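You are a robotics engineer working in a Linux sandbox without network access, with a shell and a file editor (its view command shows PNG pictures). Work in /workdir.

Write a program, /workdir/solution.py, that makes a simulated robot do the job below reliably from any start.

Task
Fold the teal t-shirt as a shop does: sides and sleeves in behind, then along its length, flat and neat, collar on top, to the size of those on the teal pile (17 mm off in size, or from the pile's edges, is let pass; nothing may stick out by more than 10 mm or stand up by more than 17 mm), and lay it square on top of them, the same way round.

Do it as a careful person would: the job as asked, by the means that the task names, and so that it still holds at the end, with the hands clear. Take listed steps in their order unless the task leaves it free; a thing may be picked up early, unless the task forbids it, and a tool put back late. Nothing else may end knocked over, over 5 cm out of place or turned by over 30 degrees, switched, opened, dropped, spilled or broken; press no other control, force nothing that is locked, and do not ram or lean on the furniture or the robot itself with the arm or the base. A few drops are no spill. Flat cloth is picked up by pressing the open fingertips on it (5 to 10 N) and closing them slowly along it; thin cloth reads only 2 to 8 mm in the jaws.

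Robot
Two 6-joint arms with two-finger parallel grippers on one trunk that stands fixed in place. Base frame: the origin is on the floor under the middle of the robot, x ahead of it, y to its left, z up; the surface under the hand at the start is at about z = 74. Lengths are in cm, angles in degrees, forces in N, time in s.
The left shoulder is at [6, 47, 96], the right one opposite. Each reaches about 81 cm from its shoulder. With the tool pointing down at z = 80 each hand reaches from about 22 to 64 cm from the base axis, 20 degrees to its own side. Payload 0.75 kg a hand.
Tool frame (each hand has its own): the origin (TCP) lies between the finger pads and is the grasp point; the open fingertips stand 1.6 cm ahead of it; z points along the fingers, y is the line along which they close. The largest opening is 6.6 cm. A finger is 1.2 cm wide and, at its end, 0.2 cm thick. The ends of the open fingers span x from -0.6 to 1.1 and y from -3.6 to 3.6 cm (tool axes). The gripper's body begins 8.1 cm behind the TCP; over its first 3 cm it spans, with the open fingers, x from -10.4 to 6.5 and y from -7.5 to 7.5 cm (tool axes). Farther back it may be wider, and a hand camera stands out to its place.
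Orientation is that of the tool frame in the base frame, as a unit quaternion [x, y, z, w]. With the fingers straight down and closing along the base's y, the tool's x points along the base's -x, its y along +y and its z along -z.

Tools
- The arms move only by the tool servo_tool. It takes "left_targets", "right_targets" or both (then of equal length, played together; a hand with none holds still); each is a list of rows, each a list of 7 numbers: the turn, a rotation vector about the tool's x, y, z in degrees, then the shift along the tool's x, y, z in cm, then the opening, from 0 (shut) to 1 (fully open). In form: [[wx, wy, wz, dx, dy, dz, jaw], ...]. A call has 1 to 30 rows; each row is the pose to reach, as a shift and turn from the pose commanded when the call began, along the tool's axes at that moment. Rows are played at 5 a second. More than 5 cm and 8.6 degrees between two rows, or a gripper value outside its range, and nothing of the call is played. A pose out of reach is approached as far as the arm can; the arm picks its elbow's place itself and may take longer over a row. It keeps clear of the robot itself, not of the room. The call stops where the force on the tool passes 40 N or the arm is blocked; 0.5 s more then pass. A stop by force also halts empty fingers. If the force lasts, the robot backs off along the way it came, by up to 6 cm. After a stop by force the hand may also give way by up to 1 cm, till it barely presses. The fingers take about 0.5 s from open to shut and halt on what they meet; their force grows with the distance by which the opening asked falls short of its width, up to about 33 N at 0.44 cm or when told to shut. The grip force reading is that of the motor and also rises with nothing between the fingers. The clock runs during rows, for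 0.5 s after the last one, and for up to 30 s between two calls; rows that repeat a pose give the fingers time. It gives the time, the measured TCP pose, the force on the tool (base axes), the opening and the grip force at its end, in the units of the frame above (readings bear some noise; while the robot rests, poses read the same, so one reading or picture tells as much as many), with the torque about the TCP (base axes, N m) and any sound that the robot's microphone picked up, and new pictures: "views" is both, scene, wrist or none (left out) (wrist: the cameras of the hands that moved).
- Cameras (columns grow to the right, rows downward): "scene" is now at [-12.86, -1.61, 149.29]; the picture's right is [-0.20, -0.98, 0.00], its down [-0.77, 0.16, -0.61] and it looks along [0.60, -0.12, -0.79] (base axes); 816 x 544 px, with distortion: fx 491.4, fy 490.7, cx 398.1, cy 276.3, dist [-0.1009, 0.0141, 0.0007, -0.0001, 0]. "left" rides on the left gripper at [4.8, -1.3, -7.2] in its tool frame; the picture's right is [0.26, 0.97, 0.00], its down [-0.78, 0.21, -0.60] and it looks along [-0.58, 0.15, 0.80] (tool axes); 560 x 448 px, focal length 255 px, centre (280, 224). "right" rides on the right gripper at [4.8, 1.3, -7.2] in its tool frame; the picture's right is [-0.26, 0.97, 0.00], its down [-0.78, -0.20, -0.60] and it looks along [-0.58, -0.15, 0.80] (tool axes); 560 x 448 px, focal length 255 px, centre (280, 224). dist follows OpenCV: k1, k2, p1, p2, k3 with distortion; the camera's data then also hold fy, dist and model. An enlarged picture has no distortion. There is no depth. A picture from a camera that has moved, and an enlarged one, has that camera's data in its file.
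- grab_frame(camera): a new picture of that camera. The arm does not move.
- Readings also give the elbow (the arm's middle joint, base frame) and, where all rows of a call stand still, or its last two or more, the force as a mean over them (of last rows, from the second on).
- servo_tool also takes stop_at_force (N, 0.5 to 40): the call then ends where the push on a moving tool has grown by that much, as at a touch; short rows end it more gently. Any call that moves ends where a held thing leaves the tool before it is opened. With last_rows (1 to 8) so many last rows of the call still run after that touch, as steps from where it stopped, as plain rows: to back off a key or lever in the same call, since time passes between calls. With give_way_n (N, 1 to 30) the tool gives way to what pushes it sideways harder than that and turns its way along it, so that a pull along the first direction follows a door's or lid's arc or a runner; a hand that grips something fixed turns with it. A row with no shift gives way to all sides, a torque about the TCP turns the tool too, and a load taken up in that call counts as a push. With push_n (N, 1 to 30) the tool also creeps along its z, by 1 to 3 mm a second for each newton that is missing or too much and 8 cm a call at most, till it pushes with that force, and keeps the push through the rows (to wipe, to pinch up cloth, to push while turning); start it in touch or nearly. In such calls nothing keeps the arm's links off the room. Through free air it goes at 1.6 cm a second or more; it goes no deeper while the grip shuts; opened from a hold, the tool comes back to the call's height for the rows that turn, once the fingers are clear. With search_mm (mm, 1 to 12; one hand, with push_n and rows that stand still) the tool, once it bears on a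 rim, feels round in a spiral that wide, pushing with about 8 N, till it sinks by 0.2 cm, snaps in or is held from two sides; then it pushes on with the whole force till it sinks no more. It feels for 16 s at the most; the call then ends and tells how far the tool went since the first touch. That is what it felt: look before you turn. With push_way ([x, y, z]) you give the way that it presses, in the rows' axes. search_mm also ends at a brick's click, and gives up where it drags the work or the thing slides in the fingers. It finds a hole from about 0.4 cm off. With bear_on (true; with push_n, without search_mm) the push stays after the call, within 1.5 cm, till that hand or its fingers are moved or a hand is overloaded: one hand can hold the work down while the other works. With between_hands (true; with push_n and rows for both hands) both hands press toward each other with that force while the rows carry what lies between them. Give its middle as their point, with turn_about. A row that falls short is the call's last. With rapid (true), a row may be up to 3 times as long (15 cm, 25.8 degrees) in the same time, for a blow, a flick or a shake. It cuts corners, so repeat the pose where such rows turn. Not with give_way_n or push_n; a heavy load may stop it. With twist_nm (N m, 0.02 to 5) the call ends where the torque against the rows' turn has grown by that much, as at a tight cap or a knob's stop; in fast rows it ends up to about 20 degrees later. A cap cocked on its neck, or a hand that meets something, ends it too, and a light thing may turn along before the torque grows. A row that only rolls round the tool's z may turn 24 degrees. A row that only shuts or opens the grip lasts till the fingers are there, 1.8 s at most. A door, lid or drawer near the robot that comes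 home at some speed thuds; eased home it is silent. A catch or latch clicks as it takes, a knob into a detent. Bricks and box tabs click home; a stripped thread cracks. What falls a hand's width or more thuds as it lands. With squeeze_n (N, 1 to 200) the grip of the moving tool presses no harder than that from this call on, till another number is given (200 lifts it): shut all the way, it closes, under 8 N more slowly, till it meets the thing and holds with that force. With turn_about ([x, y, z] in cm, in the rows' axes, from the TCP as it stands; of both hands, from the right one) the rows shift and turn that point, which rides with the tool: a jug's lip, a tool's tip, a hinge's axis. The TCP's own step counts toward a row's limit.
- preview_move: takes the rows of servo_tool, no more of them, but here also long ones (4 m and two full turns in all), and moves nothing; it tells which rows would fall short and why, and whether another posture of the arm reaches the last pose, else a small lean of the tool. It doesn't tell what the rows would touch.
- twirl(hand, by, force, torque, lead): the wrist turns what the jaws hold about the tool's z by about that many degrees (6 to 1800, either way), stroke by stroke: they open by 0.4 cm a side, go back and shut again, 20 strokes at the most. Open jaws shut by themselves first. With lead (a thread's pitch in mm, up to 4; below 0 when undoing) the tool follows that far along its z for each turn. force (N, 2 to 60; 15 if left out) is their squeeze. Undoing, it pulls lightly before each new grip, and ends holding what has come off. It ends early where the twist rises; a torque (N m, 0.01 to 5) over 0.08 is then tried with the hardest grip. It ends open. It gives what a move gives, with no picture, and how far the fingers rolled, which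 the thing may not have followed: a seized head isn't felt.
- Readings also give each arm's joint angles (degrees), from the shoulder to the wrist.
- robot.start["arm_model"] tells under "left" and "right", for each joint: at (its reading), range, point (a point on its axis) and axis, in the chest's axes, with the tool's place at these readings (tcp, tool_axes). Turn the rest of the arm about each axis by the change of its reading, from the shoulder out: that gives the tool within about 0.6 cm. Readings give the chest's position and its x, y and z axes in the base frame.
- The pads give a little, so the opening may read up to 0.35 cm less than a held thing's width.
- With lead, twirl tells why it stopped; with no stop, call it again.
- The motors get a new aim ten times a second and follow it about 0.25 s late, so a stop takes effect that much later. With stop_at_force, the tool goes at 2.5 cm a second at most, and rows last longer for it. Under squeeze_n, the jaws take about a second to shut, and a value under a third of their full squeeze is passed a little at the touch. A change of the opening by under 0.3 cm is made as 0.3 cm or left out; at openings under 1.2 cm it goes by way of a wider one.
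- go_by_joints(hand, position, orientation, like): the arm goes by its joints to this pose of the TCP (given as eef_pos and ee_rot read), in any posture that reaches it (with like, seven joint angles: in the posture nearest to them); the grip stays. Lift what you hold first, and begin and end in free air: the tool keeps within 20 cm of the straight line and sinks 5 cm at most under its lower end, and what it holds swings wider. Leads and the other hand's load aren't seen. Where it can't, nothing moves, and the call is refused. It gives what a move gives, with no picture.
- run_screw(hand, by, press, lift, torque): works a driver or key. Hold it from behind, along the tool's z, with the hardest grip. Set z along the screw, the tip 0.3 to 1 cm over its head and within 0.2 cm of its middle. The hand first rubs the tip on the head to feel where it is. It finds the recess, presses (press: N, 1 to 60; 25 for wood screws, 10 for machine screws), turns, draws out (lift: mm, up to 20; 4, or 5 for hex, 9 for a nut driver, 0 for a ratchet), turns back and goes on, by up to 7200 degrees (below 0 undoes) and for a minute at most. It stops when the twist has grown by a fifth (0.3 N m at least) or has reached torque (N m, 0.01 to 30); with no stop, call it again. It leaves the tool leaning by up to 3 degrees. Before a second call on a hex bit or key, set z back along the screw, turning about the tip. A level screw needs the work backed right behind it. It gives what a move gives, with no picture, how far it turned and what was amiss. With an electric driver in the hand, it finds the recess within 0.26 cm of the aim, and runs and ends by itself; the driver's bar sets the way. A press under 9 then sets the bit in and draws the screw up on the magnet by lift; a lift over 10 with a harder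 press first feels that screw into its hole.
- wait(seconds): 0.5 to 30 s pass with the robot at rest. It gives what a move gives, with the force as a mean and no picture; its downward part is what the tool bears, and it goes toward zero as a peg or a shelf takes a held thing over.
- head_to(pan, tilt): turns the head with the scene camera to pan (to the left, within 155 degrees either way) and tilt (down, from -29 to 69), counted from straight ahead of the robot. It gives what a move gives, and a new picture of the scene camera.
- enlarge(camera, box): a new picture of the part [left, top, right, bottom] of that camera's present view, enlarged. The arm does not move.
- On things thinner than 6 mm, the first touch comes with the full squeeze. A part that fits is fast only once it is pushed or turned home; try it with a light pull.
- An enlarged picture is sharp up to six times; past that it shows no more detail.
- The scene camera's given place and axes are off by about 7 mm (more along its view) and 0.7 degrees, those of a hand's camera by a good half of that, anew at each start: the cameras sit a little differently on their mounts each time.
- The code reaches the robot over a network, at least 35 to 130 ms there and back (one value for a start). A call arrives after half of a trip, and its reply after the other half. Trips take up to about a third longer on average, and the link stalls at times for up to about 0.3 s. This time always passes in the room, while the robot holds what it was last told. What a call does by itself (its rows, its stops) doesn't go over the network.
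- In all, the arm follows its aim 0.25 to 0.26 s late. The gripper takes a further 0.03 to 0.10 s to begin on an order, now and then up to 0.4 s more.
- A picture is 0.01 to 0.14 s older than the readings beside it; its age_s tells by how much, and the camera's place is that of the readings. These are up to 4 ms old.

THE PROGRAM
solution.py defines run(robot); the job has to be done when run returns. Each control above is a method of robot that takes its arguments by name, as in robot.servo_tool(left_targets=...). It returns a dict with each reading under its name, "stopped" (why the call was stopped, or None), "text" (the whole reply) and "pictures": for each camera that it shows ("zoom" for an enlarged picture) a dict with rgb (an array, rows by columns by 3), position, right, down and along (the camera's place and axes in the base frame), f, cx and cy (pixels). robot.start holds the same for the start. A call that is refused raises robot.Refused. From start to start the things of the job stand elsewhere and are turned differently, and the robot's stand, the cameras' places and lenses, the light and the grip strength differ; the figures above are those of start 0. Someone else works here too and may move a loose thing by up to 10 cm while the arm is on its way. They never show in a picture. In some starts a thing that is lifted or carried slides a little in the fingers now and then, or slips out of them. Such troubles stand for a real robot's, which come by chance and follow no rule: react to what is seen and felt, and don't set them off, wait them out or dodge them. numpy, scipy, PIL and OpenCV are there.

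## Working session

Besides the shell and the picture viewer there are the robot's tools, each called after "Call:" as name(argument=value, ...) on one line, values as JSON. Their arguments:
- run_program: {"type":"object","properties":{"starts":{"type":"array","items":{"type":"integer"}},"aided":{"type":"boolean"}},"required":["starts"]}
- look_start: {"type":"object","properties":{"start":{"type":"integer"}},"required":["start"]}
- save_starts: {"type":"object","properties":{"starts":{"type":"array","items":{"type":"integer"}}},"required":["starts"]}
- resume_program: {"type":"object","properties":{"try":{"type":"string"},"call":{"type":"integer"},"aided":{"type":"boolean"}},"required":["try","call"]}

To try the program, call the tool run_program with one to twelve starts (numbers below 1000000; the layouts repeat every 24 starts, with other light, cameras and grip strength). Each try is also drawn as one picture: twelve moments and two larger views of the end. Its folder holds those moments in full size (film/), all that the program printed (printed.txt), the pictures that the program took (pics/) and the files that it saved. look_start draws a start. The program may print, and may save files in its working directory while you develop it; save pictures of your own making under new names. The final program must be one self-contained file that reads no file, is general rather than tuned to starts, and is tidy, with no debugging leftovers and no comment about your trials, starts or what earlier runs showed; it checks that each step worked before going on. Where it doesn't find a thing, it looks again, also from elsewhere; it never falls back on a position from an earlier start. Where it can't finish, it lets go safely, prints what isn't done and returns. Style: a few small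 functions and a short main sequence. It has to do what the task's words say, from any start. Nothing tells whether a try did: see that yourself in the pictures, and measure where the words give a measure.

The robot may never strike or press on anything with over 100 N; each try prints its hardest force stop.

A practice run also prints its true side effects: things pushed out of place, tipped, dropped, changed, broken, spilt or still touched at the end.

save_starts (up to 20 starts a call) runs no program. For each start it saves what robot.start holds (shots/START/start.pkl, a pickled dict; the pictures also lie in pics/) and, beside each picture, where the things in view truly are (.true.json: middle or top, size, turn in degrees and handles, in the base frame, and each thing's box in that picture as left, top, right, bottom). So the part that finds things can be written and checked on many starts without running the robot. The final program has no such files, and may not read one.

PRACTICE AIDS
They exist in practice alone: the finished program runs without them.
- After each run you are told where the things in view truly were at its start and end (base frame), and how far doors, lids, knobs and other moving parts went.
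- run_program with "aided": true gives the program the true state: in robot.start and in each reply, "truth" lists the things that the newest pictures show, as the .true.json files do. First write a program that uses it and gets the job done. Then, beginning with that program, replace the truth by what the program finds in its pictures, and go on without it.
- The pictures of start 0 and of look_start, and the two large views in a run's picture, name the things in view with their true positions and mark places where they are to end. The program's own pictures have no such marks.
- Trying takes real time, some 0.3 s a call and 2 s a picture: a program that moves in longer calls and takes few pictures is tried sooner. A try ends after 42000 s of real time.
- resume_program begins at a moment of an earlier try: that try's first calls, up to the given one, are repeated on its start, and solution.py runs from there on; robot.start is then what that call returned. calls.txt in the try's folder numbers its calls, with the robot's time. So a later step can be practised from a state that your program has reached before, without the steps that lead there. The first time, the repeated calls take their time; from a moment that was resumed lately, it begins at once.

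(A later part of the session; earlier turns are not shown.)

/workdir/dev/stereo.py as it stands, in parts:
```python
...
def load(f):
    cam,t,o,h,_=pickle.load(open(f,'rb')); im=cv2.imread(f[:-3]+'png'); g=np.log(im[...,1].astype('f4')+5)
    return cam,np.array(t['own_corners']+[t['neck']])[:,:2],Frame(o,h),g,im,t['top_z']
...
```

View /workdir/tmp/e1.png

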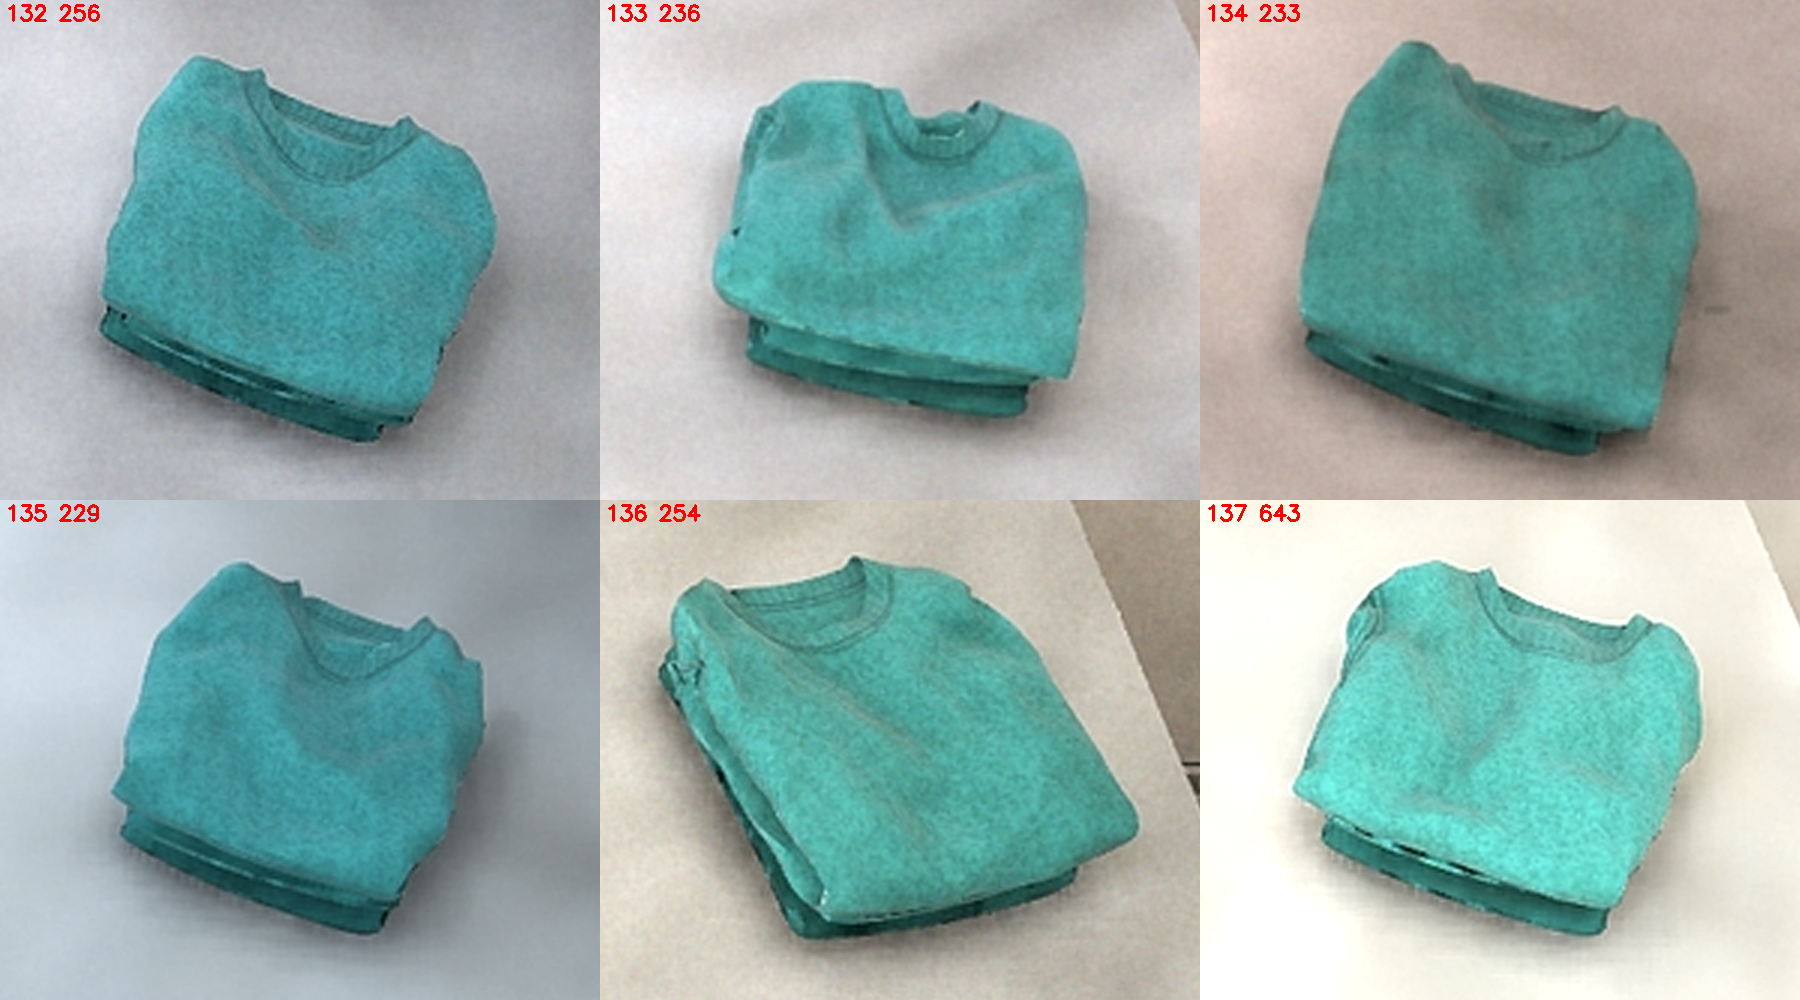

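View /workdir/tmp/e2.png

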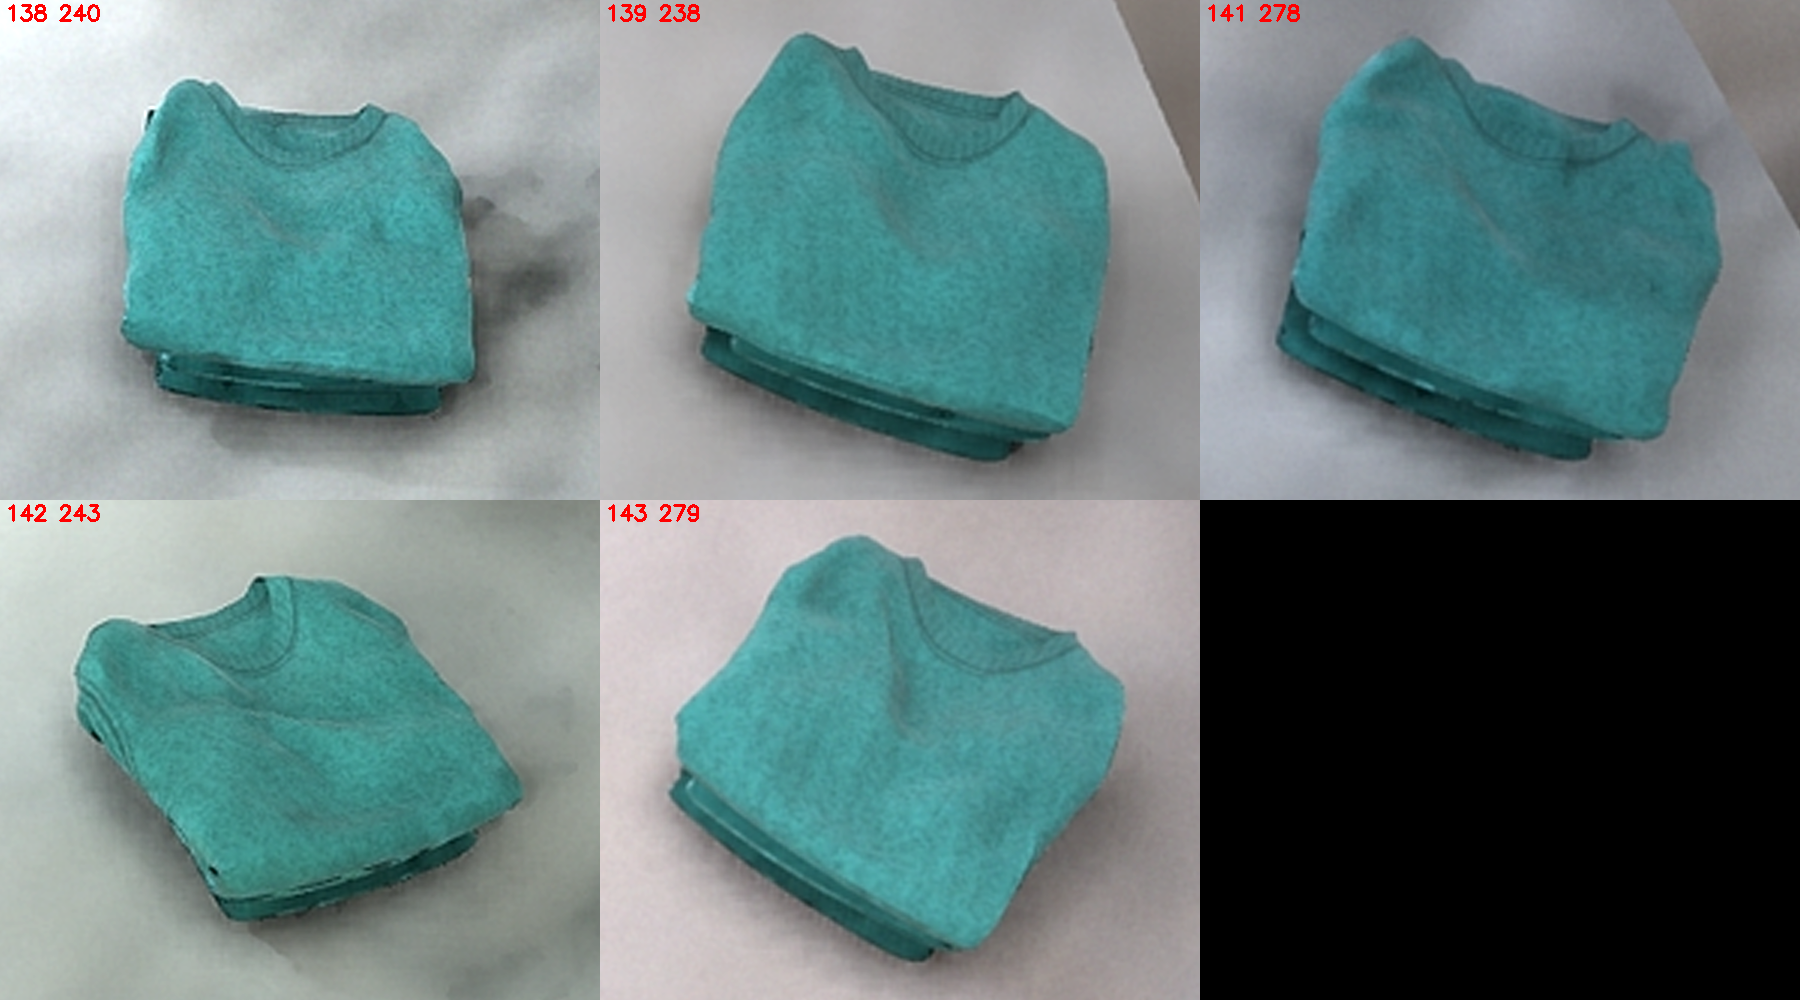

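```bash
cd /workdir; ls runs/035_start110 runs/034_start100; for d in runs/034_start* runs/035_start*; do echo "== $d: $(tail -1 $d/printed.txt | cut -c1-100)"; grep -i -E "top_z|truth" $d/log.txt | tail -2 | cut -c1-420; done
```

```text
runs/034_start100:
01_cal.pkl
02_start.pkl
02_start.png
03_make_room.pkl
03_make_room.png
04_make_room.pkl
04_make_room.png
05_make_room.pkl
05_make_room.png
06_spread.pkl
06_spread.png
07_spread.pkl
07_spread.png
08_flat_shirt.pkl
08_flat_shirt.png
09_flat_shirt.pkl
09_flat_shirt.png
10_z_held.pkl
10_z_held.png
11_w_left.pkl
11_w_left.png
12_fold_sides.pkl
12_fold_sides.png
13_z_strip.pkl
13_z_strip.png
14_line_up.pkl
14_line_up.png
15_z_station.pkl
15_z_station.png
16_draw_hem_onto_pile.pkl
16_draw_hem_onto_pile.png
17_fold_collar_over.pkl
17_fold_collar_over.png
18_z_drawn.pkl
18_z_drawn.png
19_check_result.pkl
19_check_result.png
20_z_laid.pkl
20_z_laid.png
21_check_result.pkl
21_check_result.png
22_z_laid.pkl
22_z_laid.png
23_w_top.pkl
23_w_top.png
24_z_laid.pkl
24_z_laid.png
25_z_laid.pkl
25_z_laid.png
26_z_laid.pkl
26_z_laid.png
27_z_laid.pkl
27_z_laid.png
28_z_laid.pkl
28_z_laid.png
29_w_top.pkl
29_w_top.png
calls.txt
film
film.png
log.txt
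pics
printed.txt
solution.py

runs/035_start110:
01_cal.pkl
02_start.pkl
02_start.png
03_make_room.pkl
03_make_room.png
04_draw_out.pkl
04_draw_out.png
05_take_by_tails.pkl
05_take_by_tails.png
06_take_by_tails.pkl
06_take_by_tails.png
07_spread.pkl
07_spread.png
08_flat_shirt.pkl
08_flat_shirt.png
09_flat_shirt.pkl
09_flat_shirt.png
10_z_held.pkl
10_z_held.png
11_w_left.pkl
11_w_left.png
12_fold_sides.pkl
12_fold_sides.png
13_z_strip.pkl
13_z_strip.png
14_line_up.pkl
14_line_up.png
15_z_station.pkl
15_z_station.png
16_draw_hem_onto_pile.pkl
16_draw_hem_onto_pile.png
17_fold_collar_over.pkl
17_fold_collar_over.png
18_z_drawn.pkl
18_z_drawn.png
19_z_laid.pkl
19_z_laid.png
20_check_result.pkl
20_check_result.png
21_z_laid.pkl
21_z_laid.png
22_w_top.pkl
22_w_top.png
23_z_laid.pkl
23_z_laid.png
24_z_laid.pkl
24_z_laid.png
25_z_laid.pkl
25_z_laid.png
26_w_top.pkl
26_w_top.png
calls.txt
film
film.png
log.txt
pics
printed.txt
solution.py
== runs/034_start100: The shirt lies folded on the pile.
[5281|258] look 19_check_result area 554 top_z 82.4
[5533|274] look 21_check_result area 550 top_z 81.7
== runs/034_start101: The shirt is not folded onto the pile: the shirt does not open.
[6945|332] look 23_spread area 597 top_z 78.1
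[7277|352] look 24_spread area 673 top_z 77.7
== runs/034_start102: The shirt lies folded on the pile.
[5440|287] look 19_check_result area 556 top_z 82.4
[5691|303] look 21_check_result area 551 top_z 81.9
== runs/034_start103: The shirt lies folded on the pile.
[5317|267] look 19_check_result area 586 top_z 82.3
[5580|283] look 21_check_result area 580 top_z 82.1
== runs/034_start104: The shirt lies folded on the pile.
[5550|265] look 19_check_result area 554 top_z 82.5
[5815|280] look 21_check_result area 556 top_z 81.8
== runs/034_start105: The shirt lies folded on the pile.
[5474|277] look 19_check_result area 538 top_z 82.0
[5675|292] look 21_check_result area 533 top_z 81.8
== runs/034_start106: The shirt is not folded onto the pile: the first side is not folded neatly.
[6637|306] look 18_flat_shirt area 1231 top_z 76.2
[7156|343] look 19_flat_shirt area 1060 top_z 76.7
== runs/034_start107: The shirt lies folded on the pile.
[5586|294] look 19_check_result area 551 top_z 81.9
[5777|309] look 21_check_result area 551 top_z 81.9
== runs/034_start96: The shirt is not folded onto the pile: the shirt does not open.
[7060|311] look 21_spread area 571 top_z 78.7
[7543|335] look 22_spread area 480 top_z 77.8
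== runs/034_start97: The shirt lies folded on the pile.
[8668|477] look 29_check_result area 546 top_z 81.7
[8802|494] look 31_check_result area 541 top_z 81.8
== runs/034_start98: The shirt lies folded on the pile.
[7074|350] look 23_check_result area 559 top_z 83.5
[7216|365] look 25_check_result area 554 top_z 82.6
== runs/034_start99: The shirt is not folded onto the pile: the shirt does not open.
[6739|342] look 20_spread area 463 top_z 78.7
[7144|362] look 21_spread area 674 top_z 77.9
== runs/035_start108: The shirt is not folded onto the pile: its collar does not lie over those of the pile.
[11654|557] look 35_fold_collar_over area 866 top_z 80.4
[13092|635] look 38_check_result area 535 top_z 82.0
== runs/035_start109: The shirt is not folded onto the pile: the shirt does not lie flat.
[11214|532] look 33_flat_shirt area 1095 top_z 77.6
[11544|557] look 34_flat_shirt area 1029 top_z 77.7
== runs/035_start110: The shirt lies folded on the pile.
[4370|242] look 17_fold_collar_over area 903 top_z 80.1
[6105|309] look 20_check_result area 549 top_z 81.6
== runs/035_start111: The shirt lies folded on the pile.
[4421|254] look 17_fold_collar_over area 885 top_z 80.5
[6427|326] look 20_check_result area 529 top_z 81.4
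== runs/035_start112: The shirt is not folded onto the pile: the shirt does not open.
[11958|578] look 33_draw_out area 477 top_z 79.1
[12312|598] look 34_spread area 654 top_z 77.1
== runs/035_start113: The shirt is not folded onto the pile: the shirt does not open.
[11304|580] look 37_draw_out area 451 top_z 80.9
[11585|600] look 38_spread area 610 top_z 78.9
== runs/035_start114: The shirt is not folded onto the pile: the shirt does not open.
[7505|348] look 20_draw_out area 450 top_z 79.2
[8126|368] look 21_spread area 537 top_z 78.8
== runs/035_start115: The shirt lies folded on the pile.
[4270|247] look 17_fold_collar_over area 887 top_z 80.5
[5946|315] look 20_check_result area 548 top_z 81.4
== runs/035_start116: The shirt is not folded onto the pile: the shirt does not lie flat.
[8390|396] look 23_spread area 865 top_z 79.2
[9236|422] look 24_flat_shirt area 944 top_z 78.4
== runs/035_start117: The shirt is not folded onto the pile: the shirt does not open.
[7151|344] look 19_draw_out area 533 top_z 78.7
[7748|365] look 20_spread area 502 top_z 80.1
== runs/035_start118: The shirt is not folded onto the pile: the shirt does not open.
[10611|543] look 31_draw_out area 687 top_z 77.3
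[10974|563] look 32_spread area 695 top_z 80.0
== runs/035_start119: The shirt is not folded onto the pile: the shirt does not open.
[10842|512] look 31_draw_out area 597 top_z 78.4
[11273|533] look 32_spread area 757 top_z 78.3
```

```bash
cd /workdir; cat dev/build.py; ls dev; cat shots/*/pics/000_scene.true.json 2>/dev/null | head -c 2500; ls shots | head -30
```

```text
import sys,re
s=open('/workdir/dev/main.py').read()
if sys.argv[1:]==['final']:
    out=[l for l in s.split('\n') if not l.strip().startswith(('log(','dump(')) and not l.endswith('# dev')]
    s='\n'.join(out).replace(' or overdue(scene)','').replace(' or V["lenient"]','')
else:
    a=open('/workdir/dev/aids.txt').read().replace('exec(VARIANTS)',open('/workdir/dev/variants.txt').read())
    s=s.replace('class Trouble(',a+'\n\nclass Trouble(',1)
open('/workdir/solution.py','w').write(s); compile(s,'s','exec')
__pycache__
aids.txt
apex.py
b3.py
b4.py
b5.py
b6.py
btest.py
build.py
calview.py
checkdata.py
checkdata2.py
checktest.py
cigars.py
core.py
core_b4.py
core_b5.py
core_b6.py
core_e7.py
crop.py
dry.py
dry0.py
dry2.py
dry4.py
dry5.py
dry6.py
drye.py
e1.py
e4.py
e5.py
e7.py
e8.py
ends.py
facedata.py
facetest.py
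fake.py
final_037.py
first.py
gridview.py
hemtest.py
hooks.py
ik.py
laden.py
lib0.py
main.py
main_031.py
main_033.py
main_034.py
main_035.py
main_036.py
main_037.py
main_sidepush.py
mont.py
pairs.py
pushfit.py
pushlog.py
pushlog2.py
pushres.py
pushsim.py
queue.txt
seq.py
spans.py
stereo.py
t_push.txt
t_sides.txt
t_twist.txt
tails.py
trans.py
v.sh
variants.txt
wedge.py
wedge2.py
wedge3.py
wedge4.py
{"time_s": 0.0, "things": [{"name": "teal t-shirt", "centre": [38.5, -2.7, 76.2], "corners": [[27.5, -0.2, 75.5], [35.3, -11.7, 75.6], [49.5, -3.7, 75.0], [37.6, 10.2, 74.5]], "top_z": 80.5, "own_corners": [[32.9, -3.0, 74.3], [39.1, -2.3, 74.2], [39.3, -9.7, 74.1], [38.6, 9.6, 74.1]], "lies_open": 0.22, "neck": [44.0, -1.1, 74.2], "box": [279, 261, 401, 363]}, {"name": "folded teal t-shirt", "centre": [39.9, -35.2, 77.1], "size": [18.9, 22.9, 2.1], "yaw": -103.0, "tilt": 0, "foot_top_z": [76.1, 78.2], "box": [466, 226, 568, 319]}, {"name": "folded teal t-shirt", "centre": [40.9, -35.3, 75.0], "size": [18.9, 22.9, 2.1], "yaw": -106.0, "tilt": 0, "foot_top_z": [73.8, 76.2], "box": [463, 236, 559, 322]}]}{"time_s": 0.0, "things": [{"name": "teal t-shirt", "centre": [40.1, -4.4, 76.2], "corners": [[29.2, -1.6, 75.5], [36.6, -13.3, 75.6], [51.1, -5.8, 75.0], [39.6, 8.5, 74.5]], "top_z": 80.5, "own_corners": [[34.5, -4.5, 74.3], [40.7, -4.0, 74.2], [40.6, -11.4, 74.1], [40.6, 7.9, 74.2]], "lies_open": 0.22, "neck": [45.7, -3.0, 74.2], "box": [281, 304, 393, 401]}, {"name": "folded teal t-shirt", "centre": [39.6, -25.3, 77.1], "size": [18.9, 22.9, 2.1], "yaw": -83.0, "tilt": 0, "foot_top_z": [76.1, 78.2], "box": [391, 282, 509, 379]}, {"name": "folded teal t-shirt", "centre": [40.7, -24.3, 75.0], "size": [18.9, 22.9, 2.1], "yaw": -86.0, "tilt": 0, "foot_top_z": [73.8, 76.2], "box": [389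, 306, 501, 382]}]}{"time_s": 0.0, "things": [{"name": "teal t-shirt", "centre": [48.7, 13.7, 76.2], "corners": [[38.2, 9.8, 75.5], [50.9, 4.5, 75.6], [58.5, 19.0, 75.1], [40.9, 24.0, 74.6]], "top_z": 80.5, "own_corners": [[44.2, 10.4, 74.3], [49.0, 14.4, 74.2], [53.2, 8.3, 74.1], [42.0, 24.1, 74.2]], "lies_open": 0.22, "neck": [52.5, 18.1, 74.2], "box": [344, 162, 450, 247]}, {"name": "folded teal t-shirt", "centre": [52.2, -20.1, 77.1], "size": [18.9, 22.9, 2.1], "yaw": -104.0, "tilt": 0, "foot_top_z": [76.1, 78.2], "box": [517, 167, 623, 265]}, {"name": "folded teal t-shirt", "centre": [53.1, -20.2, 75.0], "size": [18.9, 22.9, 2.1], "yaw": -106.0, "tilt": 0, "foot_top_z": [73.8, 76.2], "box": [511, 172, 594, 268]}]}{"time_s": 0.0, "things": [{"name": "teal t-shirt", "centre": [47.8, -7.7, 76.2], "corners": [[36.6, -7.5, 75.5], [46.5, -17.2, 75.6], [58.8, -6.5, 75.0], [44.3, 4.7, 74.5]], "top_z": 80.5, "own_corners": [[42.4, -9.2, 74.3], [48.3, -7.2, 74.2], [50.0, -14.4, 74.1], [45.4, 4.3, 74.1]], "lies_open": 0.22, "neck": [52.9, -5.1, 74.2], "box": [283, 158, 374, 234]}, {"nam0
1
10
11
12
13
14
15
16
17
18
19
2
20
21
22
23
24
25
26
27
3
4
48
49
5
6
7
8
9
```

```bash
cd /workdir; cat dev/aids.txt; tail -25 runs/035_start110/log.txt | cut -c1-400; python3 - <<'EOF'
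import pickle
d=pickle.load(open('/workdir/runs/035_start110/25_z_laid.pkl','rb'))
print(type(d), d.keys() if hasattr(d,'keys') else len(d))
for k,v in d.items():
    print(k, type(v), getattr(v,'shape',None) if not isinstance(v,(list,dict)) else (v if k=='truth' else ''))
EOF
```

```text
import os, pickle, time, inspect
START = int(os.getcwd().split('start')[-1].split('_')[0]) if 'start' in os.getcwd() else -1
T0 = time.time(); LOG = open('log.txt', 'w'); N = [0]; NOW = [0]
np.set_printoptions(suppress=True, linewidth=200, precision=2)
def log(*a):
    if a and isinstance(a[0], str) and a[0] == 'move':
        arms = a[1]; r = arms.reply; s = f"  t={r['time']:.1f}"; NOW[0] = r['time']
        for h in a[2]:
            p, R = arms.pose(h); q, Q, j = arms.aim[h]
            s += f" | {h[0]} {np.round(q-[0,0,74],1)} e{np.round(p-q,1)} lean{np.degrees(np.arccos(np.clip(-Q[2,2],-1,1))):.0f} F{np.round(r[h+'_ft_force']).astype(int)} T{np.round(r[h+'_ft_torque'],2)} o{r[h+'_opening']:.2f} g{r[h+'_gripper_force']:.0f}"
        extra = [l for l in r['text'].split('\n') if not l.startswith(('time', 'left_', 'right_', 'chest', 'head', 'left joints', 'right joints'))]
        print(s, *extra, file=LOG, flush=True)
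    else: print(f'[{time.time()-T0:.0f}|{NOW[0]:.0f}]', *a, file=LOG, flush=True)
def dump(tag, *a):
    N[0] += 1; name = f'{N[0]:02d}_{tag}'
    if isinstance(a[0], np.ndarray) and a[0].ndim == 3:
        cv2.imwrite(name + '.png', a[0][..., ::-1]); a = a[1:]
    pickle.dump(a, open(name + '.pkl', 'wb')); return name
def truth(rep, name='teal t-shirt'):
    ts = [t for t in rep.get('truth', []) if (t['name'] == name if name != 'folded' else name in t['name'])]
    return max(ts, key=lambda t: t.get('centre', [0, 0, 0])[2]) if ts else None
def note(scene):
    tag = [f.function for f in inspect.stack()[2:] if f.function != 'look'][0]; t = truth(scene.eye.reply)
    log('look', dump(tag, scene.view, scene.shirt, t, scene.pile.origin, scene.pile.heading, truth(scene.eye.reply, 'folded')), 'area', round(area(scene.shirt)), 'top_z', t and t['top_z'])
def close_up(scene, c, tag, r=1):
    p = scene.eye.picture([at(c + [a * r, b * r], z) for a in (-16, 16) for b in (-18, 18) for z in (0, 6)]); t = truth(scene.eye.reply); P = scene.pile; f = truth(scene.eye.reply, 'folded')
    name = dump('z_' + tag, p['rgb'], {k: v for k, v in p.items() if k != 'rgb'}, t, P.origin, P.heading, f)
    if f: log(name, 'true pile', f['centre'], f['yaw'] + 90, 'seen', P.origin, P.heading)
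    if t and tag in ('strip', 'one'): log(name, 'top_z', t['top_z'])
    elif t and tag != 'held': log(name, 'TRUE', t['top_z'], P.local(np.array(t['corners'])[:, :2]).round(1).tolist(), P.local(np.array(t['neck'][:2])), P.local(np.array(t['own_corners'])[:, :2]).round(1).tolist())
def verdict(scene, outline): close_up(scene, scene.pile.origin, 'laid', .9)
def height_now(scene, tag):
    scene.eye.picture([at(scene.pile.origin + [a, b], z) for a in (-16, 16) for b in (-18, 18) for z in (0, 6)]); t = truth(scene.eye.reply); log('PAT', tag, t and t['top_z'])
def wrist_picture(scene, tag):
    p = scene.arms.robot.grab_frame(camera='right')['pictures']['right']; P = scene.pile
    dump('w_' + tag, p['rgb'], {k: v for k, v in p.items() if k != 'rgb'}, P.origin, P.heading); scene.arms.park('right')
def wrist_left(scene):
    dump('w_left', scene.arms.robot.grab_frame(camera='left')['pictures']['left']['rgb'])
def side_view(scene):
    xy = scene.pile.origin + [0, -25]; R = tool(88, 42)
    scene.arms.move({'right': [(at(xy, 18), R, 1)]}, step=FAST); scene.arms.move({'right': [(at(xy, 10), R, 1)] * 2}); wrist_picture(scene, 'side')
def top_view(scene):
    c = scene.pile.origin; b = bearing('right', c); R = tool(b, -8); xy = c - 3 * way(b)
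    scene.arms.move({'right': [(at(xy, 32), R, 1)] * 2}, step=FAST); wrist_picture(scene, 'top')
def overdue(scene): return time.time() - T0 > V['real']
exec(VARIANTS)
  t=312.3 | r [ 36.5 -12.   32. ] e[-0.  -0.   0.3] lean8 F[-6 -8 -5] T[ 0.08 -0.09  0.  ] o6.59 g0
  t=314.9 | r [ 24. -64.  38.] e[-0.3  0.2 -0.5] lean0 F[-2  2 -3] T[ 0.12  0.1  -0.01] o6.59 g0
[6125|315]   pile? [ 39.33 -10.37] [-91.1  487.16   0.88]
[6125|315] pile [ 39.33 -10.37] -91.1 off 5.62 [-1.   0.  22.   2.2]
[6128|315] 23_z_laid TRUE 81.6 [[11.2, -10.5], [9.6, 9.0], [-9.1, 8.9], [-8.4, -11.4]] [ 0.21 11.24] [[-4.5, 6.7], [2.8, 6.7], [1.5, -4.2], [-3.6, -3.5]]
  t=319.0 | r [34.9  4.  11.2] e[ 0.1 -0.1  0.5] lean23 F[-4 -9  0] T[-0.03  0.    0.  ] o5.59 g0
  t=320.8 | r [34.8  2.   0.8] e[0.1 0.2 0.2] lean16 F[-3 -6  2] T[ 0.06 -0.11  0.05] o5.62 g1
  t=324.8 | r [ 36.8 -26.8   0.9] e[-0.3  0.1 -0.5] lean18 F[ 2  4 -4] T[-0.06  0.07 -0.05] o5.59 g0
  t=325.6 | r [ 35.  -25.1   0.9] e[ 0.2 -0.1 -0.5] lean18 F[ 3  3 -4] T[ 0.09 -0.01  0.06] o5.59 g0
  t=329.1 | r [ 24. -64.  38.] e[-0.1  0.1 -0.5] lean0 F[-2  2 -4] T[-0.09 -0.05 -0.01] o6.59 g0
[6363|329] expect [ 47.96 -30.6 ] -42.7
[6366|329]   pile? [ 48.21 -30.29] [-46.15 502.99   0.85]
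[6366|329] pile [ 48.21 -30.29] -46.2 off 2.22 [ -1.  180.    6.    2.2]
[6370|329] 24_z_laid TRUE 81.6 [[10.6, -9.0], [9.5, 10.6], [-9.2, 10.9], [-9.1, -9.4]] [ 0.25 13.09] [[-4.7, 8.7], [2.7, 8.4], [1.1, -2.5], [-4.0, -1.7]]
  t=332.1 | r [ 62.6 -38.5  10.4] e[-0.3  0.2  0.2] lean11 F[-10  -1  -1] T[0.02 0.15 0.07] o5.59 g0
  t=333.7 | r [ 61.2 -37.    0.3] e[0.4 0.2 0.4] lean10 F[3 0 2] T[ 0.03 -0.03  0.04] o5.59 g0
  t=335.5 | r [ 56.6 -29.2   0.3] e[0.3 0.1 0.3] lean18 F[-3  0  1] T[-0.02 -0.16 -0.02] o5.59 g0
  t=336.5 | r [ 58.7 -30.6   0.2] e[-0.7  1.1 -0.1] lean10 F[-3  3 10] T[0.07 0.3  0.03] o5.62 g1
  t=338.8 | r [ 24. -64.  38.] e[ 0.4  0.1 -1.2] lean0 F[ 1  0 -3] T[-0.02 -0.14 -0.01] o6.59 g0
[6506|339] expect [ 43.58 -26.47] -33.0
[6508|339]   pile? [ 42.52 -26.21] [-30.87 495.02   0.85]
[6508|339] pile [ 42.52 -26.21] -30.9 off 0.93 None
[6510|339] 25_z_laid TRUE 81.6 [[10.5, -9.1], [9.1, 10.4], [-9.6, 10.6], [-9.2, -9.8]] [-0.11 12.84] [[-4.9, 8.4], [2.3, 8.2], [0.8, -2.8], [-4.2, -2.0]]
  t=341.2 | r [ 39.9 -27.7  32. ] e[-0.2 -0.3  0.3] lean8 F[-5 -3 -4] T[ 0.07 -0.05 -0.03] o6.59 g0
  t=343.4 | r [ 24. -64.  38.] e[-0.4  0.  -0.5] lean0 F[-3  3 -4] T[-0.02  0.04 -0.02] o6.59 g0
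<class 'tuple'> 5Traceback (most recent call last):
  File "<stdin>", line 4, in <module>
AttributeError: 'tuple' object has no attribute 'items'
```

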